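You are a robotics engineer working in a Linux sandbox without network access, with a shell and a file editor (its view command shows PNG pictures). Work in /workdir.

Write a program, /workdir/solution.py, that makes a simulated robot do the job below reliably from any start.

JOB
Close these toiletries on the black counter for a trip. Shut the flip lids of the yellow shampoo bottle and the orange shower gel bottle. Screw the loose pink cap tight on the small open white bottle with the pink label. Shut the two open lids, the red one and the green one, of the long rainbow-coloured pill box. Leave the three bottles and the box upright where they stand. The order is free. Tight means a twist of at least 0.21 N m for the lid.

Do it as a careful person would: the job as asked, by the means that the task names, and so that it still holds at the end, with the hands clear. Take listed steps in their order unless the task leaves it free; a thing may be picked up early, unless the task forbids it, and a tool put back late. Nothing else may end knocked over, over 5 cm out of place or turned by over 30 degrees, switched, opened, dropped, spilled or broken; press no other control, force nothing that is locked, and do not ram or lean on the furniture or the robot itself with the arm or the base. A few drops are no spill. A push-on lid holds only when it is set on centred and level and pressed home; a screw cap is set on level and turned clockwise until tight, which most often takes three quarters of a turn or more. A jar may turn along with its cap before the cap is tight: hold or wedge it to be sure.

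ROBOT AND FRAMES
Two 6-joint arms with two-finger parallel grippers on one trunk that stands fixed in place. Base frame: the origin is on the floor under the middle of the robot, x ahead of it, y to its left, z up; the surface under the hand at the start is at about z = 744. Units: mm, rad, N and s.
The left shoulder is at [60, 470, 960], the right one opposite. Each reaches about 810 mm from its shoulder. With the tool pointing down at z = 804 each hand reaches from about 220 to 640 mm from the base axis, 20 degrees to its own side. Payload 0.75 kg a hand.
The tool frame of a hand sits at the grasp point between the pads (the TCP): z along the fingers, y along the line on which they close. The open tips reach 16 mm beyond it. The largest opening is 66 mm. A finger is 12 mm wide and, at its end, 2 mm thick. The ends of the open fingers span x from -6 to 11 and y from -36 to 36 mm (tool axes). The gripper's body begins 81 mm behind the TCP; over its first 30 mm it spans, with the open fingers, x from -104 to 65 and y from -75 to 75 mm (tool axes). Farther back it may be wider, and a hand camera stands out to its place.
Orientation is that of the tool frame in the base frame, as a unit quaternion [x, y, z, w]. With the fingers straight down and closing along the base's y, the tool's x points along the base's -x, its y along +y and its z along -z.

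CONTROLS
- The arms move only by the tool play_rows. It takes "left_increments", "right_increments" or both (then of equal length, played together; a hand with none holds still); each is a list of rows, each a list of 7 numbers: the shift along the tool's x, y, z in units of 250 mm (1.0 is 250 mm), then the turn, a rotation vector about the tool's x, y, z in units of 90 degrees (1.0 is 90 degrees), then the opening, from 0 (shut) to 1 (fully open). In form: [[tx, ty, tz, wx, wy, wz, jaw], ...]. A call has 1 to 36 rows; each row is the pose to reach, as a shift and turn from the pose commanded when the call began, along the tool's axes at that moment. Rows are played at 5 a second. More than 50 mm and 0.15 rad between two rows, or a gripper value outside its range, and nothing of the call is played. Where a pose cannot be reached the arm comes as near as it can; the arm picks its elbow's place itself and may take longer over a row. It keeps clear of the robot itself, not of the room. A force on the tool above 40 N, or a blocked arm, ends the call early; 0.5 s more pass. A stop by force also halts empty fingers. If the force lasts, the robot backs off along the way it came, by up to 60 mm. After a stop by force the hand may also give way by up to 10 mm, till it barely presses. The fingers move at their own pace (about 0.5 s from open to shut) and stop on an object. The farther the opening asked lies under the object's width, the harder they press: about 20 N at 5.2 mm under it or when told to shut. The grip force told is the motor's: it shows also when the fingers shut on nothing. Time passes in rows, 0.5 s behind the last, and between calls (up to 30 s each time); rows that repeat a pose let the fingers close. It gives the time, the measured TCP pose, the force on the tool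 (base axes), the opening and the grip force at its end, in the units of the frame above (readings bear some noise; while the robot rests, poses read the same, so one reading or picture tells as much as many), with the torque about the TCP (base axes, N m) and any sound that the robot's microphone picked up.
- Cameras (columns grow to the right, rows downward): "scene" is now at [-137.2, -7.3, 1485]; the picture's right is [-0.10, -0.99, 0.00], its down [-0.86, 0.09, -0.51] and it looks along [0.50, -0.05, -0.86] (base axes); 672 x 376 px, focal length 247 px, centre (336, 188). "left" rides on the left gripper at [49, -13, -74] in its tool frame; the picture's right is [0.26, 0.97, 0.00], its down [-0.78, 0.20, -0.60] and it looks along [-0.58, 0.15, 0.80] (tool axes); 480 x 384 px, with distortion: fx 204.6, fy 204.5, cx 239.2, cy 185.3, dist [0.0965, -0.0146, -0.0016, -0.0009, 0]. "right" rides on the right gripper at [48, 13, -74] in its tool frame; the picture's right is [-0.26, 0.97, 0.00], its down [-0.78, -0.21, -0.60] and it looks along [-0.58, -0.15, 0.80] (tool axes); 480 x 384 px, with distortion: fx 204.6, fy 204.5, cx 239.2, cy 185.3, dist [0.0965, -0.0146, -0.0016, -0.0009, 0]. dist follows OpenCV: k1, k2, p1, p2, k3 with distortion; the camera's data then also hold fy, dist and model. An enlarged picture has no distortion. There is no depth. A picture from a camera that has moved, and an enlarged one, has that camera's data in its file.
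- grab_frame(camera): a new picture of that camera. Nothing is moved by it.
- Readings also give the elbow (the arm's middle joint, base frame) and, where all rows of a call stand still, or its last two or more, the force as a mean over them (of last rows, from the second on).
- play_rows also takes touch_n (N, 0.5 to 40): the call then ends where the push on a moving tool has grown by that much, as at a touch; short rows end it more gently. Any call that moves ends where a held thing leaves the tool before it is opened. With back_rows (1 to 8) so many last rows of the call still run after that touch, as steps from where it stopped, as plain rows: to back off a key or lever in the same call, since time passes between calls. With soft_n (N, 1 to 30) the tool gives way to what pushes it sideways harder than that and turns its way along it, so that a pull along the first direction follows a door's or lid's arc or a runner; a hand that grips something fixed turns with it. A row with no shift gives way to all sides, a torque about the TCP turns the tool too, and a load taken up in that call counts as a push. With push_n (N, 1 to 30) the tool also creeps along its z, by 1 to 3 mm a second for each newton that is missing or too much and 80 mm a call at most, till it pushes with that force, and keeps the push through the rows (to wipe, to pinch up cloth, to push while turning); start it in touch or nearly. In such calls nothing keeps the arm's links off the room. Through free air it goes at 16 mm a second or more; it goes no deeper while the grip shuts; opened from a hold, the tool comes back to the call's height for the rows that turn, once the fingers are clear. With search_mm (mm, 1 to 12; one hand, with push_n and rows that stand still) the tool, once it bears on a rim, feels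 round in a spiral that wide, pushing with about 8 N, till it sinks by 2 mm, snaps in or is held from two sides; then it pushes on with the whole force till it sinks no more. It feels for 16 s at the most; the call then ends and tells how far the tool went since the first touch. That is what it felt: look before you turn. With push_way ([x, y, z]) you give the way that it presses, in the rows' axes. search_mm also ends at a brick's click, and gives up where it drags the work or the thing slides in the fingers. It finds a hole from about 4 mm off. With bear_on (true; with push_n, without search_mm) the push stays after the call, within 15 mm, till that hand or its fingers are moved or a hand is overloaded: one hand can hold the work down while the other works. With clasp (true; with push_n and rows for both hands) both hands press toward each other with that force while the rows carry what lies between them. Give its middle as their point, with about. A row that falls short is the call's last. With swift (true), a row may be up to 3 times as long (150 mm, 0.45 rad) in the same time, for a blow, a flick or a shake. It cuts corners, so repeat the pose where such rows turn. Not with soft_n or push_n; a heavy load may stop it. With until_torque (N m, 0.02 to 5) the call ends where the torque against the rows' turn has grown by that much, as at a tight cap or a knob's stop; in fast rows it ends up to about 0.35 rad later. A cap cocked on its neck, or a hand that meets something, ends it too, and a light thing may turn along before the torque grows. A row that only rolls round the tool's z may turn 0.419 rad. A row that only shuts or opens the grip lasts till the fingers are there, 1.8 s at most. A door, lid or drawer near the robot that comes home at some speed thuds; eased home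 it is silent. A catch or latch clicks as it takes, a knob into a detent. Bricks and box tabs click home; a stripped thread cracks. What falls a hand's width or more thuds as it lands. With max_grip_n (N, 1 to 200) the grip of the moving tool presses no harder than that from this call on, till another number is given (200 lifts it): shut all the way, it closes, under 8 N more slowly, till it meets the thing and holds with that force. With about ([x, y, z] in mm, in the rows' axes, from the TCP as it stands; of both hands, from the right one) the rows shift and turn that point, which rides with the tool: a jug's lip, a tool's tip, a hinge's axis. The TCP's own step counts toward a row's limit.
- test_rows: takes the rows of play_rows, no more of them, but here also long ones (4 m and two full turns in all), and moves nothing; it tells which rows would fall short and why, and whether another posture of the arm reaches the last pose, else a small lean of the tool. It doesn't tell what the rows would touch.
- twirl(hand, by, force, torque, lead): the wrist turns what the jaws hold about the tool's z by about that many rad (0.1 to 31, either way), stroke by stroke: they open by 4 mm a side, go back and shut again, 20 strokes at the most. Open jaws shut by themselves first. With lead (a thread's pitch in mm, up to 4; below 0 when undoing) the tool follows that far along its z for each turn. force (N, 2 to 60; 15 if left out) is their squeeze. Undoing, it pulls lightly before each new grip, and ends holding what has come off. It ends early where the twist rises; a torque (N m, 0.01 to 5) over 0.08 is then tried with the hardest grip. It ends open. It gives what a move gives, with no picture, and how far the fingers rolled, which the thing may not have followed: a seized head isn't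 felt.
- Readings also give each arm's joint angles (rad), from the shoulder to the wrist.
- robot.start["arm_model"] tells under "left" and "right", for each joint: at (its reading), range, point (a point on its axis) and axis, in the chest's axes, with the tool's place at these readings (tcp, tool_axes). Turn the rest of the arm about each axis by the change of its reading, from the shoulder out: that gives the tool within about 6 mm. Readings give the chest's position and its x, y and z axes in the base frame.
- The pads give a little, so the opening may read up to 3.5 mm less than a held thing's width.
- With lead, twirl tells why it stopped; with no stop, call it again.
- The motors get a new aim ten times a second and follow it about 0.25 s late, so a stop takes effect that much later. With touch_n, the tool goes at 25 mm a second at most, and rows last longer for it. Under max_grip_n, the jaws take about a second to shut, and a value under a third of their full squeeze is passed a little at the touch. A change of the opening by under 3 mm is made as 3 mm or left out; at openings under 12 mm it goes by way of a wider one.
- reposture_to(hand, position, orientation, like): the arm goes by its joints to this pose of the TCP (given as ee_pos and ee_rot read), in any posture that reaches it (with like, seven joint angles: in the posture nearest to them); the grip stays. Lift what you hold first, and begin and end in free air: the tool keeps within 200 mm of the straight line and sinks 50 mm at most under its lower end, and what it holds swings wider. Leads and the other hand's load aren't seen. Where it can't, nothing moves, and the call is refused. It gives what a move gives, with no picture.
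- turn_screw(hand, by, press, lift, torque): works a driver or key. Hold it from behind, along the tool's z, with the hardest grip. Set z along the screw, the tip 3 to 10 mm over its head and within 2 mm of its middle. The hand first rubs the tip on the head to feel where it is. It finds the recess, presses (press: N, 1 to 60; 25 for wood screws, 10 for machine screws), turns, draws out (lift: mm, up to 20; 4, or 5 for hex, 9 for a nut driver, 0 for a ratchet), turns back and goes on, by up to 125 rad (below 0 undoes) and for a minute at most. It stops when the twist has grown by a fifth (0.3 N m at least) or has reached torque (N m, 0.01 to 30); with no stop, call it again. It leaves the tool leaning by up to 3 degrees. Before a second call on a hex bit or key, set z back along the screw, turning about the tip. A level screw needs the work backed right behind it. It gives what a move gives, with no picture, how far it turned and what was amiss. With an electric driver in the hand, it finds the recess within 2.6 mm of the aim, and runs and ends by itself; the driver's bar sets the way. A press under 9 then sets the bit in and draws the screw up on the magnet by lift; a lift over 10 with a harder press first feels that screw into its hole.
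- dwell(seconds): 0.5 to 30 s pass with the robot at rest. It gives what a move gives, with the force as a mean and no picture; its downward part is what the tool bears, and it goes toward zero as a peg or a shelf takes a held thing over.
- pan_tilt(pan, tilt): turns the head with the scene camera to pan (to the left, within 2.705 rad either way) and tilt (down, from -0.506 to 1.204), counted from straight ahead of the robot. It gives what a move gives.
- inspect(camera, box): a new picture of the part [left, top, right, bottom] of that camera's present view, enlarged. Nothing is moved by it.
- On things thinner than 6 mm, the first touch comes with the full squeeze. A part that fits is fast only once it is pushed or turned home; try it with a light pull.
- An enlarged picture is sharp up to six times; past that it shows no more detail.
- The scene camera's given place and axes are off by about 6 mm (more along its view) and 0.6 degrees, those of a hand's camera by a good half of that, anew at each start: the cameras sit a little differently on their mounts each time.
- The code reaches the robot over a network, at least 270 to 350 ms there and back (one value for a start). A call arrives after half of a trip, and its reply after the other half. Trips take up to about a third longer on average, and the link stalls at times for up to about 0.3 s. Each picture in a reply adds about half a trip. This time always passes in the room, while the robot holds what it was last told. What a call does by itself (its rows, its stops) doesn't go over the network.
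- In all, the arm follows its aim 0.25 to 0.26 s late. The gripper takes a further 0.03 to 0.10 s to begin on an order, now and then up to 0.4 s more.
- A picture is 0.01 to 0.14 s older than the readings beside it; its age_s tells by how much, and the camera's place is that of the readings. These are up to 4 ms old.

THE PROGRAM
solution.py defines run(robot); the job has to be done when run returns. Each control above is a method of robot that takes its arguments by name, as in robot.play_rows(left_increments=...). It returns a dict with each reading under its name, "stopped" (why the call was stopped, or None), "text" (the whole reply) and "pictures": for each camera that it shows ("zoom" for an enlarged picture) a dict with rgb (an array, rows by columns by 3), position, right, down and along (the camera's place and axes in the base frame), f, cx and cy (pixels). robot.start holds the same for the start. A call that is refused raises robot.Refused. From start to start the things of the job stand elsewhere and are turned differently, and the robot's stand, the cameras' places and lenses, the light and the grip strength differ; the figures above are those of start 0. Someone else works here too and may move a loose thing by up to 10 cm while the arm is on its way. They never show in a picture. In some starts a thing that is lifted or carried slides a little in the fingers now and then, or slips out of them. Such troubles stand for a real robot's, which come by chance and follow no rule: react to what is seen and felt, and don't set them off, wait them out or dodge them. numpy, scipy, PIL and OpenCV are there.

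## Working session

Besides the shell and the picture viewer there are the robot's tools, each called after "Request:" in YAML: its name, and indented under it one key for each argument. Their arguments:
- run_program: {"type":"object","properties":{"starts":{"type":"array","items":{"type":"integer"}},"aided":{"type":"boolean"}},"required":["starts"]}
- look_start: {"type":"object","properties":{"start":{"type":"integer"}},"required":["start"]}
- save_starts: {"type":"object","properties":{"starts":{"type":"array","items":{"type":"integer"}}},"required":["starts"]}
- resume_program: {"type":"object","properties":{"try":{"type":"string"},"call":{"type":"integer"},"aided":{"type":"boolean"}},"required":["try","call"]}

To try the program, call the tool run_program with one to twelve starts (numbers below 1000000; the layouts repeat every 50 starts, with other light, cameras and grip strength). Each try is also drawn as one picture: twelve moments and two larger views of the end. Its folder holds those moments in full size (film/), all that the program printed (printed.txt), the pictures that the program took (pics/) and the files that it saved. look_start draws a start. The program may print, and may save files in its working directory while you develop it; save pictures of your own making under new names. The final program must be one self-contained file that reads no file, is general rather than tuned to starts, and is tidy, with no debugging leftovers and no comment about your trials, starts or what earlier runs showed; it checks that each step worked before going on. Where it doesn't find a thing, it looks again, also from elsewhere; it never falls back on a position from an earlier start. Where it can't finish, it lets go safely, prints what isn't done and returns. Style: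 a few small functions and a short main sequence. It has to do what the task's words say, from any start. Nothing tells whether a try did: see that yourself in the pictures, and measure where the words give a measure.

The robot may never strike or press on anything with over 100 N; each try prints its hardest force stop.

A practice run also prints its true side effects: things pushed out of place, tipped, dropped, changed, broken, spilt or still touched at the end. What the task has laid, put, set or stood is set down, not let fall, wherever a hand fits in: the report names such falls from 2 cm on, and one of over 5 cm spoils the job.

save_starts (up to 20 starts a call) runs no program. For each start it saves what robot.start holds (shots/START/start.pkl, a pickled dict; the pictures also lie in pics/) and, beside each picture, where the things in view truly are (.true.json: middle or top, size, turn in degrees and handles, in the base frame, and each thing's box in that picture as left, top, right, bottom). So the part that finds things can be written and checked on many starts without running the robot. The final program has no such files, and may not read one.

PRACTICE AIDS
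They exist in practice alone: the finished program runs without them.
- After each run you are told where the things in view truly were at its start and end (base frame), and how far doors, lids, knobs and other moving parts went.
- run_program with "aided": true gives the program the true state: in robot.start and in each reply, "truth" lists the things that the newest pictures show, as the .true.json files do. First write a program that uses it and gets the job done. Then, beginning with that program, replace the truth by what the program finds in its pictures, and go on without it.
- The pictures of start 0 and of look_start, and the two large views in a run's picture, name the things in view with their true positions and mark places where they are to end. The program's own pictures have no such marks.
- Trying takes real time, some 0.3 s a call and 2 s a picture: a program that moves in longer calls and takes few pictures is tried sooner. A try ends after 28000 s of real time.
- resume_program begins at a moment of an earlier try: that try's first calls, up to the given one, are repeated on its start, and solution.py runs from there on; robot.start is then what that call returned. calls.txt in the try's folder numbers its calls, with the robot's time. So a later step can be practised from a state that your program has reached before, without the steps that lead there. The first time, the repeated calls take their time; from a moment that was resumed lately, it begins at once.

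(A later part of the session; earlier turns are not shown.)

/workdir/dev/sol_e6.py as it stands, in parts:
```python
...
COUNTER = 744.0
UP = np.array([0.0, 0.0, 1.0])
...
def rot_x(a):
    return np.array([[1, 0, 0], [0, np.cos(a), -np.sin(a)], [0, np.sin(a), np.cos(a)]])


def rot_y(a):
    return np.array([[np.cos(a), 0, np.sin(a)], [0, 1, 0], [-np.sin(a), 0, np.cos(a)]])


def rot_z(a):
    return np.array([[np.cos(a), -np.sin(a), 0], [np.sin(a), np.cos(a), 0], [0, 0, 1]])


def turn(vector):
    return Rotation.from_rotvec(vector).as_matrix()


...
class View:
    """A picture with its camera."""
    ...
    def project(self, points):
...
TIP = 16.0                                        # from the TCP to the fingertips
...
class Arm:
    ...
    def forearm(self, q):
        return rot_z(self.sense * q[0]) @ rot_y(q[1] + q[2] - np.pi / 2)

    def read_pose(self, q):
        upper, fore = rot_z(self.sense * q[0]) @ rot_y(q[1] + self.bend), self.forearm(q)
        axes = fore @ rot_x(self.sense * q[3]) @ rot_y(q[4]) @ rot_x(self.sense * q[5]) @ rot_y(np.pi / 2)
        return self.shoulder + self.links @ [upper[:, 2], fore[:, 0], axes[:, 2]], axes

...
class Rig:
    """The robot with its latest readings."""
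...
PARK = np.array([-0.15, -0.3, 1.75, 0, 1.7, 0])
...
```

```bash
cd /workdir && cat src/d_arm.py src/e_rig.py
```

```text
# ---------------------------------------------------------------- the arms

JOINTS = [0, 1, 3, 4, 5, 6]
LAG = np.array([2, 18, 7, 4, 3, 2.5]) / 1000      # how far friction keeps a moving joint behind its command
OPENING = 66.0
TIP = 16.0                                        # from the TCP to the fingertips
# spreads of the unknowns of an arm: joint offsets, the map's shift, tilt and scale, the camera's mount
SPREAD = np.array([0.05] * 6 + [8] * 3 + [0.015] * 3 + [0.01] + [4] * 3 + [0.007] * 3)
MIDDLE = np.array([400.0, 0.0, COUNTER])


class Arm:
    """One arm. Poses are true ones, in the frame of the counter's map, unless they are called read."""

    def __init__(self, rig, side):
        self.rig, self.side = rig, side
        model = rig.state["arm_model"][side]
        points = np.array(model["point"] + [model["tcp"]])[[1, 3, 5, 7]]
        self.shoulder = points[0] + rig.state["chest position"]
        self.links = np.linalg.norm(np.diff(points, axis=0), axis=1)
        self.bend = np.arccos((points[1, 2] - points[0, 2]) / self.links[0]) - model["at"][1]
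        self.sense = model["axis"][0][2]
        self.range = np.array(model["range"])[JOINTS]
        self.errors, self.sightings = np.zeros(len(SPREAD)), []
        self.aim, self.opening = self.joints, OPENING
        view, (place, axes) = View(rig.state["pictures"][side]), self.read_pose(self.joints)
        self.mount = (view.place - place) @ axes, axes.T @ view.axes

    def reading(self, name):
        return np.array(self.rig.state[f"{self.side}_{name}"])

    @property
    def joints(self):
        return self.reading("joint angles")[JOINTS]

    def forearm(self, q):
        return rot_z(self.sense * q[0]) @ rot_y(q[1] + q[2] - np.pi / 2)

    def read_pose(self, q):
        upper, fore = rot_z(self.sense * q[0]) @ rot_y(q[1] + self.bend), self.forearm(q)
        axes = fore @ rot_x(self.sense * q[3]) @ rot_y(q[4]) @ rot_x(self.sense * q[5]) @ rot_y(np.pi / 2)
        return self.shoulder + self.links @ [upper[:, 2], fore[:, 0], axes[:, 2]], axes

    def pose(self, q=None):
        e = self.errors
        place, axes = self.read_pose((self.joints if q is None else q) + e[:6])
        return MIDDLE + e[6:9] + (1 + e[12]) * turn(e[9:12]) @ (place - MIDDLE), turn(e[9:12]) @ axes

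    def camera(self, q=None):
        place, axes = self.pose(q)
        return place + axes @ (self.mount[0] + self.errors[13:16]), axes @ turn(self.errors[16:]) @ self.mount[1]

    def solve(self, place, axes, like):
        """The joint readings for a pose, in the posture nearest to like; None if it is out of reach."""
        e, (a, b, c) = self.errors, self.links
        back = turn(e[9:12]).T
        axes = back @ axes
        wrist = MIDDLE + back @ (place - MIDDLE - e[6:9]) / (1 + e[12]) - c * axes[:, 2] - self.shoulder
        cosine = (wrist @ wrist - a * a - b * b) / (2 * a * b)
        if abs(cosine) > 0.9:
            return None
        elbow = np.arccos(cosine)
        lift = np.arctan2(np.hypot(*wrist[:2]), wrist[2]) - np.arctan2(b * np.sin(elbow), a + b * cosine)
        q = [self.sense * np.arctan2(wrist[1], wrist[0]), lift - self.bend, elbow + self.bend]
        m = self.forearm(q).T @ axes @ rot_y(-np.pi / 2)
        options = [wrap(np.append(q, [self.sense * np.arctan2(s * m[1, 0], -s * m[2, 0]), s * np.arccos(m[0, 0]),
                                      self.sense * np.arctan2(s * m[0, 1], s * m[0, 2])]) - e[:6]) for s in (1, -1)]
        options = [q for q in options if (q > self.range[:, 0] + 0.06).all() and (q < self.range[:, 1] - 0.06).all()]
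        return min(options, key=lambda q: np.abs(q - like).sum(), default=None)

    def look(self):
        """A picture from the hand. If it can be placed on the map, the calibration learns from it."""
        view = self.rig.view(self.side)
        view.place, view.axes = self.camera()
        if self.rig.map.locate(view):
            self.sightings.append((self.joints, view.place, view.axes))

            def misfit(x):
                self.errors = x * SPREAD
                cameras = [(self.camera(q), place, axes) for q, place, axes in self.sightings]
                return np.append([np.append(p - place, 200 * turn_between(r, axes))
                                  for (p, r), place, axes in cameras], 0.5 * x)

            misfit(least_squares(misfit, self.errors / SPREAD, loss="soft_l1").x)
        view.place, view.axes = self.camera()
        return view

    def line(self, q, place, axes, step=25.0):
        """Joint readings along the straight way from q to a pose; None if the arm can't follow it."""
        start, facing = self.pose(q)
        twist = turn_between(facing, axes)
        count = int(max(np.linalg.norm(place - start) / step, np.linalg.norm(twist) / 0.1)) + 1
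        path = [q]
        for share in np.arange(1, count + 1) / count:
            path.append(self.solve(start + share * (place - start), facing @ turn(share * twist), path[-1]))
            if path[-1] is None or np.abs(path[-1] - path[-2]).max() > 0.5:
                return None
        return path[1:]

    def follow(self, path, **options):
        """Play a path of joint readings, each joint commanded ahead by its friction's lag."""
        for first in range(0, len(path), 36):
            before = last = self.joints
            lag, rows = self.aim - last, []
            start, facing = self.read_pose(self.aim)
            for q in path[first:first + 36]:
                lag = np.where(np.abs(q - last) > 0.0015, np.sign(q - last) * LAG, lag)
                last = np.where(np.abs(q - last) > 0.0015, q, last)
                place, axes = self.read_pose(q + lag)
                rows.append([*(place - start) @ facing / 250, *turn_between(facing, axes) / (np.pi / 2),
                             self.opening / OPENING])
            reply = self.rig.call("play_rows", **{self.side + "_increments": np.array(rows).tolist()}, **options)
            stuck = np.abs(self.joints - before) < 0.004
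            self.aim = self.joints + np.clip(lag + stuck * (q - self.joints), -LAG, LAG)
            if reply["stopped"]:
                break
        return reply

    def through(self, stops, step=25.0, **options):
        path = [self.joints]
        for place, axes in stops:
            leg = self.line(path[-1], place, axes, step)
            if leg is None:
                raise Trouble(f"the {self.side} hand can't reach {np.round(place)}")
            path += leg
        return self.follow(path[1:], **options)

    def move(self, place, axes, step=25.0, **options):
        return self.through([(place, axes)], step, **options)

    def settle(self, place, axes, within=1.0):
        """Go to a pose and correct until the tool is there."""
        for _ in range(8):
            self.move(place, axes)
            reached, facing = self.pose()
            if np.linalg.norm(reached - place) < within and np.linalg.norm(turn_between(facing, axes)) < 0.01 * within:
                break

    def swing(self, q):
        """Go to joint readings through free air."""
        before, (place, axes) = self.joints, self.read_pose(q)
        self.rig.call("reposture_to", hand=self.side, position=place.tolist(),
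                      orientation=Rotation.from_matrix(axes).as_quat().tolist(), like=np.insert(q, 2, 0).tolist())
        self.aim = self.joints + np.sign(q - before) * LAG

    def press(self, force, **options):
        """Press straight down for a moment."""
        rows = [[0] * 6 + [self.opening / OPENING]] * 8
        return self.rig.call("play_rows", **{self.side + "_increments": rows}, push_n=force,
                             push_way=(-UP @ self.pose()[1]).tolist(), **options)

    def grip(self, opening, **options):
        self.opening = opening
        self.rig.call("play_rows", **{self.side + "_increments": [[0] * 6 + [opening / OPENING]] * 2}, **options)
        return float(self.reading("width"))


class Rig:
    """The robot with its latest readings."""

    def __init__(self, robot):
        self.robot, self.state, self.map = robot, dict(robot.start), None
        self.scene, self.clicks = {}, 0
        self.left, self.right = self.arms = Arm(self, "left"), Arm(self, "right")

    def call(self, control, **arguments):
        reply = getattr(self.robot, control)(**arguments)
        self.state.update(reply)
        self.clicks += sum("heard" in line and "click" in line for line in reply["text"].splitlines())
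        return reply

    def view(self, camera):
        return View(self.call("grab_frame", camera=camera)["pictures"][camera])

    def close_view(self, points):
        """An enlarged picture from the head that holds these points."""
        pixels = self.head.project(points)
        size = self.head.rgb.shape[1::-1]
        half = np.array(size) * np.clip(np.max(np.ptp(pixels, axis=0) / size), 1 / 6, 1) / 2
        middle = np.clip((pixels.min(0) + pixels.max(0)) / 2, half, size - half)
        box = np.round(np.append(middle - half, middle + half)).astype(int).tolist()
        return View(self.call("inspect", camera="scene", box=box)["pictures"]["zoom"])

    def calibrate(self):
        for arm in self.arms:
            arm.swing(PARK)
        self.call("pan_tilt", pan=0.0, tilt=0.9)
        self.head = self.view("scene")
        self.map = CounterMap([self.close_view(block((x, x + 280), (y, y + 450), [COUNTER]))
                               for x in (200, 480) for y in (-450, 0)])
        for arm in self.arms:
            for heading, dip, roll, x, y in ((0.0, 1.57, 0.0, 330, 300), (0.9, 1.57, 1.5, 400, 200), (0.9, 1.57, -1.5, 380, 200),
                                             (0.3, 0.8, 2.4, 450, 200), (1.7, 0.9, -2.4, 380, 60), (0.9, 1.57, 0.0, 330, 130)):
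                place = np.array([x, -arm.sense * y, 1060])
                arm.swing(arm.solve(place, pointing(arm.sense * heading, dip, roll * arm.sense), PARK))
                arm.look()
            arm.swing(PARK)


PARK = np.array([-0.15, -0.3, 1.75, 0, 1.7, 0])
```

```bash
cd /workdir && cat src/f_plan.py src/g_look.py src/h_lids.py dev/dbg.py dev/lay.py dev/off.py dev/e5.py dev/e6.py dev/an9.py mk.sh mkd.sh mont.py
```

```text
# ---------------------------------------------------------------- planning

HIGH = COUNTER + 280          # over everything within reach
BACK = 55.0                   # the last stretch of an approach runs along the fingers


def hand_boxes(opening):
    """The hand as boxes in the tool's axes: fingers, rail, housing, camera and wrist."""
    half = opening / 2
    return np.array([[[-7, -half - 7, -5], [11, half + 7, 16]], [[-20, -half - 15, -30], [22, half + 15, -5]],
                     [[-31, -half - 24, -81], [33, half + 24, -30]], [[-28, -75, -111], [28, 75, -81]],
                     [[-104, -23, -140], [0, 23, -81]], [[0, -30, -100], [65, 30, -64]],
                     [[-35, -35, -235], [35, 35, -100]]])


def cloud(scene, without=()):
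    """Points on the things of the scene, and under them down to the counter."""
    points = np.vstack([placed(points, state) for thing, state in scene.items() if thing not in without
                        for _, points in thing.shape(state)])
    columns = np.vstack([points - [0, 0, drop] for drop in range(0, 240, 20)])
    return np.unique(np.round(columns[columns[:, 2] >= COUNTER] / 4), axis=0) * 4


def clearance(arm, q, points, boxes):
    """How near the hand and the forearm come to the points."""
    place, axes = arm.pose(q)
    local = ((points - place) @ axes)[:, None]
    hand = np.linalg.norm(local - np.clip(local, boxes[:, 0], boxes[:, 1]), axis=2).min()
    local = (points - place + arm.links[2] * axes[:, 2]) @ arm.forearm(q)
    return min(hand, np.linalg.norm(local - np.clip(local, [-300, -35, -35], [0, 35, 35]), axis=1).min())


def way_in(arm, place, axes):
    """The poses from high over the counter down to this one."""
    near = place - BACK * axes[:, 2]
    wrist = near - arm.links[2] * axes[:, 2] - arm.shoulder
    wrist[2] += max(0, HIGH + 65 * np.hypot(*axes[:2, 2]) + TIP - near[2])
    wrist[:2] *= min(1, np.sqrt(490 ** 2 - wrist[2] ** 2) / np.hypot(*wrist[:2]))
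    return [(arm.shoulder + wrist + arm.links[2] * axes[:, 2], axes), (near, axes), (place, axes)]


def strain(arm, stops, points, boxes):
    """How hard it is to go in, through these poses and out again; infinite if it can't be done."""
    stops = way_in(arm, *stops[0]) + stops[1:] + way_in(arm, *stops[-1])[1::-1]
    path = [arm.solve(*stops[0], PARK)]
    for place, axes in stops[1:]:
        leg = None if path[0] is None else arm.line(path[-1], place, axes, 35)
        if leg is None:
            return np.inf
        path += leg
    joints = np.array(path)
    reach = (arm.links[0] + arm.links[1]) * np.cos((joints[:, 2].min() - arm.bend) / 2)
    wrist = np.abs(joints[:, 4]).min()
    if reach > 562 or wrist < 0.2:
        return np.inf
    room = min(clearance(arm, q, points, boxes) for q in path)
    if room < 6:
        return np.inf
    return (max(0, reach - 470) / 45) ** 2 + (max(0, 35 - room) / 12) ** 2 + 3 * max(0, 0.6 - wrist)


def easiest(options, points, boxes):
    """Of options (cost, arm, stops), the arm and the stops with the least cost and strain."""
    best = (np.inf, None, None)
    for cost, arm, stops in sorted(options, key=lambda option: option[0]):
        if cost < best[0]:
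            best = min(best, (cost + strain(arm, stops, points, boxes), arm, stops), key=lambda option: option[0])
    if best[1] is None:
        raise Trouble("no hand can get there")
    return best[1:]


def bearing(arm, place):
    return np.arctan2(place[1] - arm.shoulder[1], place[0] - arm.shoulder[0])


def distance(a, b):
    return np.hypot(a[0] - b[0], a[1] - b[1])
# ---------------------------------------------------------------- finding the things

THINGS = [SHAMPOO, GEL, PILL_BOX, BOTTLE, CAP]
SEEN = 0.3                    # the least fit of a thing in plain sight


def zoom_on(rig, thing, state):
    points = np.vstack([points for _, points in thing.shape(state)])
    return rig.close_view(placed(np.vstack([points + 25, points - 25]), state))


def survey(rig):
    """Bring the scene up to date from the head's pictures."""
    wide = rig.close_view(block((200, 600), (-400, 420), (COUNTER, COUNTER + 200)))
    for thing in THINGS:
        state = rig.scene.get(thing)
        if state is None or outline_fit(wide, thing, with_lids(wide, thing, state), 3) < SEEN:
            view = zoom_on(rig, thing, find(wide, thing)[0])
            state, fit = find(view, thing)
        else:
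            view = zoom_on(rig, thing, state)
            state, fit = refine(view, thing, with_lids(view, thing, state))
        note(rig, "survey", thing, state, fit, view)
        if fit < SEEN:
            raise Trouble(f"the {thing.name} is not in sight")
        rig.scene[thing] = state


def confirm(rig, arm, thing):
    """Check from close by that the thing is still there; return how far off it is."""
    state = rig.scene[thing]
    views = arm.look(), zoom_on(rig, thing, state)
    results = [refine(view, thing, state) for view in views]
    for view, (seen, fit) in zip(views, results):
        note(rig, "confirm", thing, seen, fit, view)
    for seen, fit in results:
        if fit > 0.22 and distance(seen, state) < 6:
            return np.append(seen[:2] - state[:2], 0) * (fit > SEEN)
    raise Trouble(f"the {thing.name} has moved")
# ---------------------------------------------------------------- coming and going

def approach(rig, arm, thing, stops):
    """Go to just short of the first stop, and return the stops as corrected by a last look."""
    high, near, _ = way_in(arm, *stops[0])
    arm.swing(arm.solve(*high, PARK))
    arm.opening = OPENING
    arm.move(*near)
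    shift = confirm(rig, arm, thing)
    rig.scene[thing][:2] += shift[:2]
    return [(place + shift, axes) for place, axes in stops]


def withdraw(arm):
    """Back off along the fingers, rise and park."""
    if np.abs(arm.joints - PARK).max() > 0.1:
        high, near, _ = way_in(arm, *arm.pose())
        if arm.pose()[0][2] < HIGH:
            arm.move(*near, step=12)
            arm.move(*high)
        arm.swing(PARK)


# ---------------------------------------------------------------- the lids

def lid_options(rig, state, lid, angle):
    """Ways to sweep a lid shut with the fingertips, from behind it down to its seat."""
    tips = [lid.at([-0.8 * lid.length, 0, lid.top + 14], angle)]
    tips += [lid.at([-(0.72 + 0.08 * np.sin(a)) * lid.length, 0, lid.top + 5 * np.sin(a)], a)
             for a in np.linspace(angle, 0.05, 7)]
    tips = placed(tips, state)
    for arm in rig.arms:
        for lean, swerve, roll in itertools.product((0, 0.25, 0.5), (0, -0.7, 0.7), np.arange(-2.8, 2.9, 0.4)):
            axes = pointing(bearing(arm, tips[-1]) + swerve, np.pi / 2 - lean, roll)
            if lean or not swerve:
                yield (6 * lean + 0.3 * abs(swerve) + 0.2 * abs(roll) + distance(arm.shoulder, tips[-1]) / 200, arm,
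                       [(tip - TIP * axes[:, 2], axes) for tip in tips])


def shut_lid(rig, thing, index):
    state, lid = rig.scene[thing], thing.lids[index]
    others = cloud(rig.scene, without=[thing])
    arm, stops = easiest(lid_options(rig, state, lid, state[3 + index]), others, hand_boxes(0))
    stops = approach(rig, arm, thing, stops)
    arm.grip(0)
    arm.settle(*stops[0], within=3)
    rig.clicks = 0
    arm.through(stops[1:], step=4)
    for force in (5, 10, 16, 24):
        arm.press(force)
        if rig.clicks:
            break
    withdraw(arm)
import pickle, time
np.set_printoptions(suppress=True,linewidth=200,precision=1)
LOG=open('log.txt','w')
def log(*a): print(*a,file=LOG); LOG.flush()
_call=Rig.call
def truths(r):
    return {t['name']+(str(i) if t['name']=='flip' else ''):t for i,t in enumerate(r.get('truth',[]))}
def _dbg_call(self, control, **kw):
    r=_call(self,control,**kw); self.n=getattr(self,'n',0)+1
    extra=[l for l in r['text'].split('\n') if l.strip() and not l.startswith(('clock','left_','right_','chest','head pan','left joints allow','right joints allow','stops so far'))]
    if control in ('grab_frame','inspect'):
        extra=[l for l in extra if 'heard' in l]
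        if extra: log('#%d'%self.n,control,extra)
        for k,t in truths(r).items():
            if not k.startswith('flip'):
                old=self.__dict__.setdefault('tr',{}).get(k)
                if old is not None and np.linalg.norm(np.subtract(old,t['centre']))>1.5: log('   TRUTH',k,old,'->',t['centre'],t.get('yaw',''),t.get('now',''))
                self.tr[k]=t['centre']
        return r
    side=kw.get('hand') or ('left' if 'left_increments' in kw else 'right' if 'right_increments' in kw else None)
    if side and hasattr(self,'arms'):
        a=getattr(self,side); p,R=a.pose()
        n=len(kw.get(side+'_increments',[]))
        w=getattr(a,'want',None); a.want=None
        log('#%d %.1f %s%s %s'%(self.n,r['clock'],control[:5],n or '',side[0]),p,'' if w is None else 'err %s %.1f'%(p-w[0],np.degrees(np.linalg.norm(turn_between(R,w[1])))),'tilt %.1f'%np.degrees(np.arccos(-R[2,2])),'F',np.array(r[side+'_force']),'Mz',r[side+'_moment'][2],'w',r[side+'_width'],{k:v for k,v in kw.items() if k not in ('hand','position','orientation','like','push_way') and 'incr' not in k} or '',' | '.join(extra), r['stopped'] or '')
    return r
Rig.call=_dbg_call
_follow=Arm.follow
def _dbg_follow(self,path,**kw):
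    self.want=self.pose(path[-1]) if len(path)<=36 else None
    return _follow(self,path,**kw)
Arm.follow=_dbg_follow
_swing=Arm.swing
def _dbg_swing(self,q):
    b=self.joints; _swing(self,q); self.__dict__.setdefault('sw',[]).append((b,q,self.joints))
    pickle.dump(self.sw,open('swings_%s.pkl'%self.side,'wb'))
Arm.swing=_dbg_swing
_look=Arm.look
def _dbg_look(self):
    n=len(self.sightings); before=self.camera(); v=_look(self)
    if len(self.sightings)>n:
        q,p,R=self.sightings[-1]
        if n>=5: log('   look',self.side,'predicted err',before[0]-p,np.degrees(turn_between(R,before[1])),'after',v.place-p,'mount',self.errors[13:16])
    else: log('   look',self.side,'not located')
    return v
Arm.look=_dbg_look
def save(v,tag,thing=None,state=None,**more):
    pickle.dump(dict(rgb=v.rgb,place=v.place,axes=v.axes,focal=v.focal,centre=v.centre,lens=v.lens,state=state,**more),open('view_%s.pkl'%tag,'wb'))
    im=np.ascontiguousarray(v.rgb[:,:,::-1])
    if thing is not None:
        for c,p in thing.shape(state):
            cv2.polylines(im,[np.int32(cv2.convexHull(np.float32(v.project(placed(p,state))))*16)],True,(0,255,0),1,cv2.LINE_AA,4)
    cv2.imwrite('v_%s.png'%tag,im)
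def note(rig,what,thing,state,fit,view):
    tag='%03d_%s_%s%s'%(rig.n,what,thing.name.replace(' ','_'),'_h' if view.rgb.shape[1]==480 else '')
    log('   ',tag,state[:2],np.degrees(state[2:]),round(fit,2)); save(view,tag,thing,state)
_easiest=easiest
def easiest(options,points,boxes):
    t=time.process_time(); arm,stops=_easiest(options,points,boxes)
    R=stops[0][1]; q=arm.solve(*stops[0],PARK)
    log('   plan',arm.side,'z',R[:,2].round(2).tolist(),'x',R[:,0].round(2).tolist(),'strain %.2f'%strain(arm,stops,points,boxes),'q',q.round(1).tolist(),'%.1fs'%(time.process_time()-t))
    return arm,stops
LAYOUTS=[[408.0, -47.0, 430.0, -170.0, 297.0, -98.0, 99.0], [491.0, 8.0, 430.0, -220.0, 327.0, -61.0, -143.0], [408.0, 74.0, 380.0, -170.0, 334.0, -48.0, -29.0], [480.0, 189.0, 430.0, -170.0, 313.0, -123.0, -65.0], [496.0, -65.0, 480.0, -220.0, 383.0, -197.0, -83.0], [469.0, 64.0, 480.0, -170.0, 364.0, -156.0, 52.0], [513.0, 23.0, 430.0, -220.0, 314.0, -208.0, -126.0], [423.0, 77.0, 480.0, -120.0, 397.0, -117.0, 108.0], [262.0, 23.0, 380.0, -170.0, 296.0, -156.0, 74.0], [496.0, 69.0, 430.0, -170.0, 352.0, -141.0, 82.0], [509.0, 180.0, 430.0, -120.0, 333.0, -67.0, -120.0], [481.0, 49.0, 430.0, -170.0, 350.0, -30.0, -29.0], [475.0, -17.0, 430.0, -170.0, 328.0, -87.0, -94.0], [446.0, -43.0, 430.0, -170.0, 318.0, -95.0, -120.0], [406.0, -55.0, 430.0, -170.0, 272.0, -44.0, 89.0], [448.0, 57.0, 380.0, -170.0, 267.0, -205.0, -78.0], [381.0, 71.0, 380.0, -170.0, 271.0, -153.0, 80.0], [450.0, -75.0, 430.0, -170.0, 311.0, -171.0, 45.0], [485.0, 96.0, 480.0, -220.0, 337.0, -184.0, -100.0], [431.0, 109.0, 380.0, -220.0, 246.0, -237.0, 96.0]]

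def true_scene(k):
    bx,by,gx,gy,px,py,yaw=LAYOUTS[k]; C=np.array([gx-90,gy+260])
    return {SHAMPOO:np.array([*(C+[110,200]),0,0.87]),GEL:np.array([gx,gy,0,0.87]),PILL_BOX:np.array([px,py,np.radians(yaw+90),1.4,1.4]),
            BOTTLE:np.array([bx,by,0.]),CAP:np.array([*C,0.])}
def which(truth):
    c=[t['centre'][:2] for t in truth]
    return max(range(20),key=lambda k:(LAYOUTS[k][:2] in c)+(LAYOUTS[k][4:6] in c))
# offline planning on saved layouts from the true positions
import sys,pickle,json,os,time
os.chdir('/workdir/tmp')
exec(open('/workdir/solution.py').read())
def log(*a): print(*a)
def layout(k):
    class R: start=pickle.load(open(f'/workdir/shots/{k}/start.pkl','rb'))
    rig=Rig(R); T={}
    for c in ['scene','left','right']:
        for t in json.load(open(f'/workdir/shots/{k}/pics/000_{c}.true.json'))['things']: T[t['name']]=t
    g=np.array(T['shower gel bottle']['centre'][:2]); C=g-[90,-260]
    rig.scene={SHAMPOO:np.array([*(C+[110,200]),0,0.87]),GEL:np.array([*g,0,0.87]),
      PILL_BOX:np.array([*T['pill box']['centre'][:2],np.radians(T['pill box']['yaw']+90),1.4,1.4]),
      BOTTLE:np.array([*T['polish remover bottle']['centre'][:2],0]),CAP:np.array([*C,0])}
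    return rig
def run(robot):
    rig=Rig(robot); rig.calibrate(); survey(rig)
    for thing in (SHAMPOO,GEL,PILL_BOX):
        for k in range(len(thing.lids)):
            for _ in range(2):
                try:
                    shut_lid(rig,thing,k); break
                except Trouble as e:
                    log('TROUBLE',e); print(e)
                    for a in rig.arms: withdraw(a)
                finally: survey(rig)
REC=[]
_call2=Rig.call
def _rec_call(self,control,**kw):
    r=_call2(self,control,**kw)
    if control in('grab_frame','inspect'):
        cam='zoom' if control=='inspect' else kw['camera']
        REC.append(dict(tag=getattr(self,'tag','cal'),cam=cam,pic=r['pictures'][cam],truth=r.get('truth'),left=self.left.joints,right=self.right.joints,
           lagl=self.left.aim-self.left.joints,lagr=self.right.aim-self.right.joints))
    return r
Rig.call=_rec_call
def run(robot):
    rig=Rig(robot); rig.calibrate(); rng=np.random.default_rng(int(robot.start['left_ee_pos'][0]*10))
    rig.tag='wide'; rig.close_view(block((200,600),(-400,420),(COUNTER,COUNTER+200)))
    rig.scene=true_scene(which(robot.start['truth'])); C=rig.scene[CAP]
    for thing in THINGS:
        rig.tag=thing.name; zoom_on(rig,thing,rig.scene[thing])
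    touches=[]
    try:
      for arm in rig.arms:
        pts=cloud(rig.scene); n=0; rig.tag='extra'
        for _ in range(600):
            touch=n<2
            p=np.array([C[0]+rng.uniform(-50,50 if touch else 120),rng.uniform(-400,400),COUNTER+45 if touch else rng.uniform(820,960)])
            R=pointing(bearing(arm,p)+rng.uniform(-.7,.7),np.pi/2 if n<4 else rng.uniform(0.7,1.4),rng.uniform(-2.8,2.8))
            if R[2,0]<-0.6 or strain(arm,[(p-[0,0,30*touch],R)],pts,hand_boxes(66))>1.5: continue
            high,near,_=way_in(arm,p,R)
            arm.swing(arm.solve(*high,PARK)); arm.opening=OPENING; arm.move(*near); arm.look()
            if touch:
                arm.grip(0); arm.move(p-[0,0,17],R); arm.move(p-[0,0,45],R,step=2,touch_n=4); arm.press(3)
                touches.append((arm.side,arm.joints)); log('TOUCH',arm.pose()[0][2]-TIP-COUNTER)
                arm.move(arm.pose()[0]+[0,0,40],R); arm.opening=OPENING
            else:
                arm.move(p,R); arm.look()
            arm.move(*near); arm.move(*high); n+=1
            if n==6: break
        arm.swing(PARK)
    finally:
        pickle.dump(dict(start=robot.start,rec=REC,touches=touches,scene={t.name:s for t,s in rig.scene.items()}),open('rec.pkl','wb'))
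import os,pickle; os.chdir('/workdir/tmp')
exec(open('/workdir/dev/sol_e6.py').read())
out={}
for d in ['008_start69','009_start2','009_start4','009_start10','009_start13']:
    D=pickle.load(open(f'/workdir/runs/{d}/rec.pkl','rb'))
    class R: start=D['start']
    rig=Rig(R); tiles=[View(r['pic']) for r in D['rec'] if r['cam']=='zoom' and r['tag']=='cal']
    M=CounterMap(tiles); S=[]
    for r in D['rec']:
        if r['cam'] in('left','right'):
            v=View(r['pic'])
            if M.locate(v):
                b,a=M.match(v,1,18,3); ok=np.linalg.norm(b-a,axis=1)<1.0
                S.append(dict(side=r['cam'],q=r[r['cam']],lag=r['lag'+r['cam'][0]],tag=r['tag'],px=v.project(b[ok]),pts=a[ok],place=v.place,axes=v.axes,pic={k:x for k,x in r['pic'].items() if k!='rgb'},rms=np.std(v.project(b[ok])-v.project(a[ok]))))
            else: print(d,'not located',r['cam'])
    things={}
    for r in D['rec']:
        for t in THINGS:
            if r['tag']==t.name:
                s=D['scene'][t.name]; v=View(r['pic']); s2,f=find(v,t); things[t.name]=(s,s2,f)
    out[d]=dict(S=S,head=(tiles[0].place,tiles[0].axes),touches=D['touches'],start={k:x for k,x in D['start'].items()},things=things)
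    print(d,len(S),[len(s['px']) for s in S],np.round([s['rms'] for s in S],2).max())
pickle.dump(out,open('ba.pkl','wb'))
#!/bin/bash
cd /workdir; cat "$@" > solution.py; python3 -m py_compile solution.py
#!/bin/sh
./mk.sh src/*.py dev/dbg.py "$@"
import sys,cv2,numpy as np
def montage(ims,cols,scale=1.0,labels=None):
    ims=[cv2.resize(i,None,fx=scale,fy=scale,interpolation=cv2.INTER_CUBIC if scale>1 else cv2.INTER_AREA) for i in ims]
    h=max(i.shape[0] for i in ims); w=max(i.shape[1] for i in ims)
    rows=(len(ims)+cols-1)//cols
    M=np.zeros((rows*h,cols*w,3),np.uint8)
    for k,i in enumerate(ims):
        r,c=divmod(k,cols); M[r*h:r*h+i.shape[0],c*w:c*w+i.shape[1]]=i
        if labels: cv2.putText(M,str(labels[k]),(c*w+4,r*h+14),0,0.45,(0,255,255),1)
    return M
if __name__=='__main__':
    out=sys.argv[1]; cols=int(sys.argv[2]); sc=float(sys.argv[3])
    cv2.imwrite(out,montage([cv2.imread(p) for p in sys.argv[4:]],cols,sc,[p.split('/')[-1][:-4] for p in sys.argv[4:]]))
```

```bash
cd /workdir && cat > dev/ba.py <<'EOF'
import os,pickle,sys; os.chdir('/workdir/tmp')
exec(open('/workdir/dev/sol_e6.py').read())
np.set_printoptions(suppress=True,linewidth=220,precision=1)
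DATA=pickle.load(open('ba.pkl','rb'))
def mk(D):
    class R: start=D['start']
    return Rig(R)
def torque(arm,q):
    # gravity lever arms per joint (unit masses at elbow, wrist, tool)
    s=arm.sense
    R0=rot_z(s*q[0]); up=R0@rot_y(q[1]+arm.bend); fo=arm.forearm(q)
    p,ax=arm.read_pose(q)
    e=arm.shoulder+arm.links[0]*up[:,2]; w=e+arm.links[1]*fo[:,0]; t=w+100*ax[:,2]
    axs=[s*UP,R0[:,1],R0[:,1],s*fo[:,0],(fo@rot_x(s*q[3]))[:,1],s*ax[:,2]]
    pts=[arm.shoulder,arm.shoulder,e,w,w,w]
    masses=[(1.0,(arm.shoulder+e)/2,1),(1.0,(e+w)/2,2),(1.0,t,5)]
    return np.array([sum(m*np.cross(c-pts[j],-UP)@axs[j] for m,c,last in masses if j<=last) for j in range(6)])/1000
TERMS=dict(head=[6,6,8,.01,.01,.01],off=[.05]*6,mount=[4,4,4,.007,.007,.007],sag=[.05,.05,.05,.1,.1,.1],back=[.005]*6,hf=[.01],f=[.01],links=[3,3,3],base=[3,3,3,.01,.01,.01],gain=[.02]*6,
           sin=[.02]*6,cos=[.02]*6,cz=[5],c=[2,2])
SHARED=('head','hf','cz')
def fit(D,use,tags=('cal','extra'),touch=False,npts=24,verbose=True):
    rig=mk(D); hp,ha=D['head']
    keys=[(k,None) for k in use if k in SHARED]+[(k,s) for s in('left','right') for k in use if k not in SHARED]
    sp=np.concatenate([TERMS[k] for k,_ in keys]); idx={}; i=0
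    for k in keys: idx[k]=slice(i,i+len(TERMS[k[0]])); i+=len(TERMS[k[0]])
    def get(e,k,s=None):
        return e[idx[k,s]] if (k,s) in idx else np.zeros(len(TERMS[k]))
    rng=np.random.default_rng(0)
    S=[]
    for s in D['S']:
        v=View(dict(s['pic'],rgb=None)); v.place,v.axes=s['place'],s['axes']
        j=rng.choice(len(s['px']),min(npts,len(s['px'])),replace=False)
        S.append(dict(s,view=v,px=s['px'][j],pts=s['pts'][j],tq=torque(getattr(rig,s['side']),s['q'])))
    def tool(e,side,q,tq,lag):
        a=getattr(rig,side); L=a.links; a.links=L+get(e,'links',side)
        p,R=a.read_pose(q+get(e,'off',side)+get(e,'sag',side)*tq+get(e,'back',side)*np.sign(lag)+get(e,'gain',side)*(q-PARK)+get(e,'sin',side)*np.sin(q)+get(e,'cos',side)*np.cos(q)); a.links=L
        b=get(e,'base',side); T=turn(b[3:])
        return a.shoulder+b[:3]+T@(p-a.shoulder),T@R
    def true_pts(e,P):
        h=get(e,'head'); d=(P-hp)@ha; d=d*[1+get(e,'hf')[0],1+get(e,'hf')[0],1]
        d=d@(ha@turn(h[3:])).T; o=hp+ha@h[:3]
        return o+d*((COUNTER+get(e,'cz')[0]-o[2])/d[:,2])[:,None]
    def res(e,s):
        a=getattr(rig,s['side']); p,R=tool(e,s['side'],s['q'],s['tq'],s['lag']); m=get(e,'mount',s['side'])
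        v=s['view']; v.place=p+R@(a.mount[0]+m[:3]); v.axes=R@turn(m[3:])@a.mount[1]
        px=v.project(true_pts(e,s['pts'])); px=(px-v.centre)*(1+get(e,'f',s['side'])[0])+v.centre+get(e,'c',s['side'])
        return (px-s['px']).ravel()
    def tz(e):
        return np.array([(lambda p,R:(p+TIP*R[:,2])[2]-COUNTER-get(e,'cz')[0])(*tool(e,sd,q,torque(getattr(rig,sd),q),np.zeros(6))) for sd,q in D['touches']])
    def mis(x):
        e=x*sp
        return np.concatenate([res(e,s)/0.6 for s in S if s['tag'] in tags]+[x]+([tz(e)*2] if touch else []))
    x=least_squares(mis,np.zeros(len(sp)),loss='soft_l1',f_scale=2).x; e=x*sp
    r={t:np.sqrt(np.mean(np.concatenate([res(e,s) for s in S if s['tag']==t])**2)) for t in('cal','extra')}
    if verbose:
        print('  rms cal %.2f extra %.2f'%(r['cal'],r['extra']),'touch',tz(e),'head',get(e,'head')*[1,1,1,1000,1000,1000])
        if verbose>1:
            for k in keys: print('     ',k,e[idx[k]]*np.where(np.array(TERMS[k[0]])<0.5,1000,1))
    return e,get,true_pts,tool
if __name__=='__main__':
    for use in sys.argv[1:]:
        print(use)
        for d,D in DATA.items():
            fit(D,use.rstrip('!').split(','),verbose=1+use.endswith('!'))
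EOF
nproc; time python3 dev/ba.py head,off,mount! 
```

```text
2
head,off,mount!
  rms cal 0.54 extra 0.50 touch [ 3.3  0.3 -0.4 -0.2] head [ 1.4 -2.4  6.1 -9.1 -5.4 -4.1]
      ('head', None) [ 1.4 -2.4  6.1 -9.1 -5.4 -4.1]
      ('off', 'left') [-20.1  -2.4   2.   31.4  -2.5  43.2]
      ('mount', 'left') [-0.4 -0.2  1.8 -3.5 -3.7 -0.7]
      ('off', 'right') [ 19.4   2.   -3.4 -40.2 -39.2 -37.5]
      ('mount', 'right') [ 2.9 -5.7 -7.3 -3.6 -2.2  0.1]
  rms cal 0.52 extra 0.56 touch [ 1.9  0.5 -0.6 -0.5] head [  0.3  -1.2  10.9   1.5 -10.6  12.4]
      ('head', None) [  0.3  -1.2  10.9   1.5 -10.6  12.4]
      ('off', 'left') [ 10.6   0.7  -2.3 -10.8 -27.5 -55.3]
      ('mount', 'left') [-0.8  1.2  0.8  0.  -3.7  0.8]
      ('off', 'right') [-20.2  -5.5  12.8  41.  -19.4  69.6]
      ('mount', 'right') [ 3.4  1.6 -1.8  0.4 -6.7  1. ]
  rms cal 0.43 extra 0.59 touch [-0.3 -0.3  0.1  0.3] head [ 2.6 -0.3  2.1 -8.6 -4.9  5.2]
      ('head', None) [ 2.6 -0.3  2.1 -8.6 -4.9  5.2]
      ('off', 'left') [ 23.4   6.7  -9.2 -69.6  -1.4  21.9]
      ('mount', 'left') [-1.7 -0.7  5.   2.4  4.2 -0.2]
      ('off', 'right') [  6.   -3.2   5.4 -15.5 -26.3 -16.1]
      ('mount', 'right') [-2.7 -1.1  6.6  5.1  5.5 -0.3]
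  rms cal 0.50 extra 0.46 touch [ 0.5  0.9 -0.8  0.8] head [ 0.9 -2.6 -3.8 -3.2 -4.2 -0.7]
      ('head', None) [ 0.9 -2.6 -3.8 -3.2 -4.2 -0.7]
      ('off', 'left') [-35.1 -10.3   8.9  93.5 -15.  -43.4]
      ('mount', 'left') [-1.9  0.1  2.7 -3.8 -5.5  0.8]
      ('off', 'right') [ -1.2  -2.5   6.8  17.9 -38.9  36.8]
      ('mount', 'right') [ 4.7  0.8 -7.1 -1.9 -4.8  0.7]
  rms cal 0.49 extra 0.45 touch [ 5.   0.4 -0.6 -0.1] head [-1.8 -2.9  0.3 -4.4 -8.2 -1.8]
      ('head', None) [-1.8 -2.9  0.3 -4.4 -8.2 -1.8]
      ('off', 'left') [-11.2  -1.3   4.    8.8 -15.5  19.7]
      ('mount', 'left') [-7.9 -2.2  5.  -0.7  1.9  0.1]
      ('off', 'right') [  5.2   2.   -0.4   3.2 -46.3 -64.2]
      ('mount', 'right') [-1.5 -1.1 -2.2 -2.4  2.7 -1. ]
real	0m9.031s
user	0m15.682s
sys	0m0.092s
```

```bash
cd /workdir && python3 - <<'EOF'
import json,glob
for k in range(20):
    T={}
    for c in ['scene','left','right']:
        for t in json.load(open(f'shots/{k}/pics/000_{c}.true.json'))['things']: T[t['name']]=t
    j=json.load(open(f'shots/{k}/pics/000_scene.json'))
    l=json.load(open(f'shots/{k}/pics/000_left.json'))
    print(k,T['pill box']['centre'],T['polish remover bottle']['centre'],T['polish remover bottle'].get('size'),j['f'],j['position'],l['f'],l['cx'],l['cy'])
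EOF
```

```text
0 [297.0, -98.0, 755.0] [408.0, -47.0, 810.0] [48.0, 48.0, 133.0] 247.4 [-137.2, -7.3, 1485.0] 204.6 239.2 185.3
1 [327.0, -61.0, 755.0] [491.0, 8.0, 810.0] [48.0, 48.0, 133.0] 302.8 [-127.8, 19.7, 1498.8] 204.6 239.2 185.3
2 [334.0, -48.0, 755.0] [408.0, 74.0, 810.0] [48.0, 48.0, 133.0] 262.3 [-120.3, -9.4, 1508.1] 204.6 239.2 185.3
3 [313.0, -123.0, 755.0] [480.0, 189.0, 810.0] [48.0, 48.0, 133.0] 248.8 [-123.0, -3.6, 1502.6] 204.6 239.2 185.3
4 [383.0, -197.0, 755.0] [496.0, -65.0, 810.0] [48.0, 48.0, 133.0] 296.9 [-128.9, -6.4, 1494.3] 204.6 239.2 185.3
5 [364.0, -156.0, 755.0] [469.0, 64.0, 810.0] [48.0, 48.0, 133.0] 296.5 [-134.6, 21.7, 1491.0] 204.6 239.2 185.3
6 [314.0, -208.0, 755.0] [513.0, 23.0, 810.0] [48.0, 48.0, 133.0] 265.8 [-132.5, -19.5, 1492.8] 204.6 239.2 185.3
7 [397.0, -117.0, 755.0] [423.0, 77.0, 810.0] [48.0, 48.0, 133.0] 305.5 [-123.8, 7.1, 1501.7] 204.6 239.2 185.3
8 [296.0, -156.0, 755.0] [262.0, 23.0, 810.0] [48.0, 48.0, 133.0] 258.1 [-125.2, -6.1, 1499.5] 204.6 239.2 185.3
9 [352.0, -141.0, 755.0] [496.0, 69.0, 810.0] [48.0, 48.0, 133.0] 308.4 [-122.0, -6.7, 1504.5] 204.6 239.2 185.3
10 [333.0, -67.0, 755.0] [509.0, 180.0, 810.0] [48.0, 48.0, 133.0] 251.0 [-137.0, 9.8, 1485.6] 204.6 239.2 185.3
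11 [350.0, -30.0, 755.0] [481.0, 49.0, 810.0] [48.0, 48.0, 133.0] 306.4 [-122.2, -1.4, 1503.9] 204.6 239.2 185.3
12 [328.0, -87.0, 755.0] [475.0, -17.0, 810.0] [48.0, 48.0, 133.0] 309.6 [-121.7, 16.0, 1507.2] 204.6 239.2 185.3
13 [318.0, -95.0, 755.0] [446.0, -43.0, 810.0] [48.0, 48.0, 133.0] 263.5 [-135.5, -3.0, 1486.5] 204.6 239.2 185.3
14 [272.0, -44.0, 755.0] [406.0, -55.0, 810.0] [48.0, 48.0, 133.0] 256.0 [-122.5, -8.0, 1504.0] 204.6 239.2 185.3
15 [267.0, -205.0, 755.0] [448.0, 57.0, 810.0] [48.0, 48.0, 133.0] 285.9 [-124.4, -4.3, 1500.5] 204.6 239.2 185.3
16 [271.0, -153.0, 755.0] [381.0, 71.0, 810.0] [48.0, 48.0, 133.0] 265.7 [-125.2, 13.0, 1500.6] 204.6 239.2 185.3
17 [311.0, -171.0, 755.0] [450.0, -75.0, 810.0] [48.0, 48.0, 133.0] 237.6 [-137.7, -8.5, 1484.8] 204.6 239.2 185.3
18 [337.0, -184.0, 755.0] [485.0, 96.0, 810.0] [48.0, 48.0, 133.0] 308.0 [-122.8, -5.4, 1503.0] 204.6 239.2 185.3
19 [246.0, -237.0, 755.0] [431.0, 109.0, 810.0] [48.0, 48.0, 133.0] 258.9 [-124.3, 17.8, 1503.6] 204.6 239.2 185.3
```

```bash
cd /workdir && time python3 dev/ba.py head,off,mount,sag head,off,mount,back head,off,mount,f,c,hf head,off,mount,links head,off,mount,base head,off,mount,gain head,off,mount,sin,cos; grep -h -B4 TOUCH runs/009_start13/log.txt | head -12
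```

```text
head,off,mount,sag
  rms cal 0.45 extra 0.42 touch [ 2.4 -0.7  0.6  0.6] head [ 2.8 -1.4  5.  -7.7 -6.4 -3.4]
  rms cal 0.42 extra 0.50 touch [1.6 0.1 0.3 0.4] head [-0.  -1.1 10.4  1.2 -9.3 14.2]
  rms cal 0.36 extra 0.51 touch [ 0.3 -0.2 -1.4 -1.1] head [ 2.9 -1.   2.9 -8.4 -5.7  4.1]
  rms cal 0.46 extra 0.42 touch [2.3 3.  0.6 2.4] head [-0.4 -2.5 -3.1 -3.6 -3.3 -1.5]
  rms cal 0.46 extra 0.44 touch [ 4.7  0.2 -0.3  0.1] head [-1.1 -3.3  0.5 -5.1 -8.3 -0.6]
head,off,mount,back
  rms cal 0.34 extra 0.45 touch [ 3.5  0.5 -0.3 -0.1] head [ 0.6 -2.1  5.3 -8.7 -4.7 -4.2]
  rms cal 0.40 extra 0.47 touch [ 1.8  0.3 -0.3 -0.2] head [  1.1  -1.   11.3   1.5 -11.3  13.1]
  rms cal 0.39 extra 0.51 touch [ 0.2  0.1 -0.1  0. ] head [ 2.5 -0.6  2.7 -9.9 -4.8  5.7]
  rms cal 0.41 extra 0.40 touch [ 0.8  1.3 -0.6  1.1] head [ 0.1 -2.3 -3.9 -3.5 -4.4 -2.1]
  rms cal 0.40 extra 0.39 touch [5.2 0.7 0.1 0.7] head [-1.5 -2.7  0.9 -4.6 -8.5 -1.3]
head,off,mount,f,c,hf
  rms cal 0.52 extra 0.44 touch [ 3.3  0.3 -0.3 -0.1] head [ 0.4 -2.3  8.3 -9.  -4.7 -4.5]
  rms cal 0.48 extra 0.54 touch [ 1.7  0.3 -0.7 -0.6] head [ -0.2  -0.9  10.5   1.9 -10.5  12.2]
  rms cal 0.42 extra 0.58 touch [-0.2 -0.3  0.1  0.3] head [ 2.9  0.4 -6.6 -7.7 -4.9  5.5]
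  rms cal 0.47 extra 0.43 touch [ 0.4  0.8 -0.6  1.1] head [  1.5  -2.6 -11.8  -3.2  -4.5  -0.3]
  rms cal 0.46 extra 0.43 touch [ 4.8  0.3 -0.8 -0.4] head [-1.  -2.5 -6.4 -3.9 -8.9 -1.8]
head,off,mount,links
  rms cal 0.43 extra 0.44 touch [ 1.9 -1.1  1.9  2. ] head [ 2.5 -1.9  5.6 -8.4 -6.1 -3.2]
  rms cal 0.47 extra 0.51 touch [ 0.5 -1.1  1.1  1.2] head [ 0.1 -1.3 10.6  1.6 -9.9 13.4]
  rms cal 0.41 extra 0.52 touch [-2.2 -2.2 -2.1 -2. ] head [ 1.4 -1.5  1.8 -9.3 -4.1  4.6]
  rms cal 0.47 extra 0.43 touch [-1.3 -0.6  1.5  3.4] head [ 0.1 -2.8 -3.1 -3.6 -3.5 -0.3]
  rms cal 0.49 extra 0.44 touch [ 3.1 -1.4  0.   0.6] head [-2.3 -3.1  0.3 -4.7 -7.8 -1.8]
head,off,mount,base
  rms cal 0.46 extra 0.44 touch [ 1.4 -1.6 -1.3 -1.4] head [-0.1 -0.8  7.9 -8.7 -2.1 -1.8]
  rms cal 0.44 extra 0.48 touch [-0.9 -2.6  0.7  0.8] head [-3.1 -0.6 12.3  2.1 -9.1  9.6]
  rms cal 0.38 extra 0.49 touch [-1.6 -2.  -2.5 -2.1] head [ 2.7  2.   6.3 -7.8 -5.6  4.7]
  rms cal 0.45 extra 0.39 touch [-0.7  0.  -0.5  1.4] head [-0.4 -5.2 -5.  -5.1 -2.8 -0.9]
  rms cal 0.44 extra 0.43 touch [ 5.1  0.3 -0.8 -0.5] head [-2.2 -2.3  0.8 -2.5 -7.6 -1.2]
head,off,mount,gain
  rms cal 0.46 extra 0.41 touch [ 2.2 -0.9  0.1  0.2] head [ 2.9 -2.5  6.1 -8.9 -5.7 -2.7]
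  rms cal 0.42 extra 0.49 touch [ 1.8  0.3 -0.8 -0.8] head [-0.2 -0.8  9.8  1.9 -9.4 13.7]
  rms cal 0.36 extra 0.49 touch [-1.7 -1.8 -2.1 -2. ] head [ 2.7 -2.7  2.9 -9.9 -5.7  4. ]
  rms cal 0.50 extra 0.42 touch [0.5 1.  0.6 2.4] head [ 0.5 -3.1 -3.6 -3.9 -2.3  1. ]
  rms cal 0.48 extra 0.42 touch [ 5.3  0.8 -1.4 -1.2] head [-3.3 -4.5  1.  -6.2 -6.7 -1.5]
head,off,mount,sin,cos
  rms cal 0.40 extra 0.37 touch [ 2.6 -0.4  1.6  1.5] head [ 0.9 -2.1  5.4 -8.2 -4.2 -4. ]
  rms cal 0.37 extra 0.44 touch [ 2.3  0.7 -0.4 -0.3] head [  0.5  -0.3   9.9   2.1 -10.7  13.4]
  rms cal 0.33 extra 0.48 touch [-1.  -1.5 -2.1 -1.7] head [ 3.3 -2.3  2.7 -9.5 -6.7  3.5]
  rms cal 0.39 extra 0.37 touch [0.9 2.2 1.6 3.2] head [-0.5 -3.3 -3.1 -4.9 -1.9  0.1]
  rms cal 0.45 extra 0.41 touch [ 4.8  0.3 -0.7 -0.2] head [-2.7 -4.3  1.  -6.3 -7.  -0.7]
#44 70.6 play_2 l [337.  360.9 839.9]  tilt 0.1 F [ 5.4 -1.2  5.1] Mz 0.07 w 0.0   
#45 72.2 play_3 l [332.  364.6 773. ] err [-2.8  1.   1. ] 0.4 tilt 0.3 F [-0.2 -1.1  3.9] Mz -0.04 w 0.0   
#46 73.8 play_15 l [331.4 364.7 767.3] err [-3.4  1.1 23.3] 0.3 tilt 0.3 F [ 3.8 -2.6 -4.3] Mz -0.11 w 0.0 {'touch_n': 4} stopped in row 4 (left hand): the force on the tool changed by as much as was asked; the commanded pose now lies on the row's line, as far along as the tool got stopped in row 4 (left hand): the force on the tool changed by as much as was asked; the commanded pose now lies on the row's line, as far along as the tool got
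#47 76.2 play_8 l [332.7 364.3 763.8]  tilt 0.3 F [-2.7 -1.2  7.2] Mz -0.07 w 0.0 {'push_n': 3}  
TOUCH 3.8372858794024296
--
#54 90.6 play_2 l [307.7 277.9 846. ]  tilt 0.2 F [ 2.7 -3.   6.4] Mz -0.06 w 0.0   
#55 92.0 play_3 l [307.5 281.  770.5] err [ 0.1  0.5 -1.5] 0.4 tilt 0.4 F [ 3.1 -3.5  6.8] Mz 0.13 w 0.0   
#56 93.8 play_14 l [306.5 282.9 764.1] err [-0.8  2.4 20.1] 0.4 tilt 0.1 F [ 0.   0.7 -3.4] Mz -0.15 w 0.0 {'touch_n': 4} stopped in row 4 (left hand): the force on the tool changed by as much as was asked; the commanded pose now lies on the row's line, as far along as the tool got stopped in row 4 (left hand): the force on the tool changed by as much as was asked; the commanded pose now lies on the row's line, as far along as the tool got
#57 96.3 play_8 l [307.5 282.1 759.5]  tilt 0.3 F [-4.   3.5 11.8] Mz 0.01 w 0.0 {'push_n': 3}  
TOUCH -0.46631383502176504
--
real	1m26.454s
user	2m16.131s
sys	0m0.132s
```

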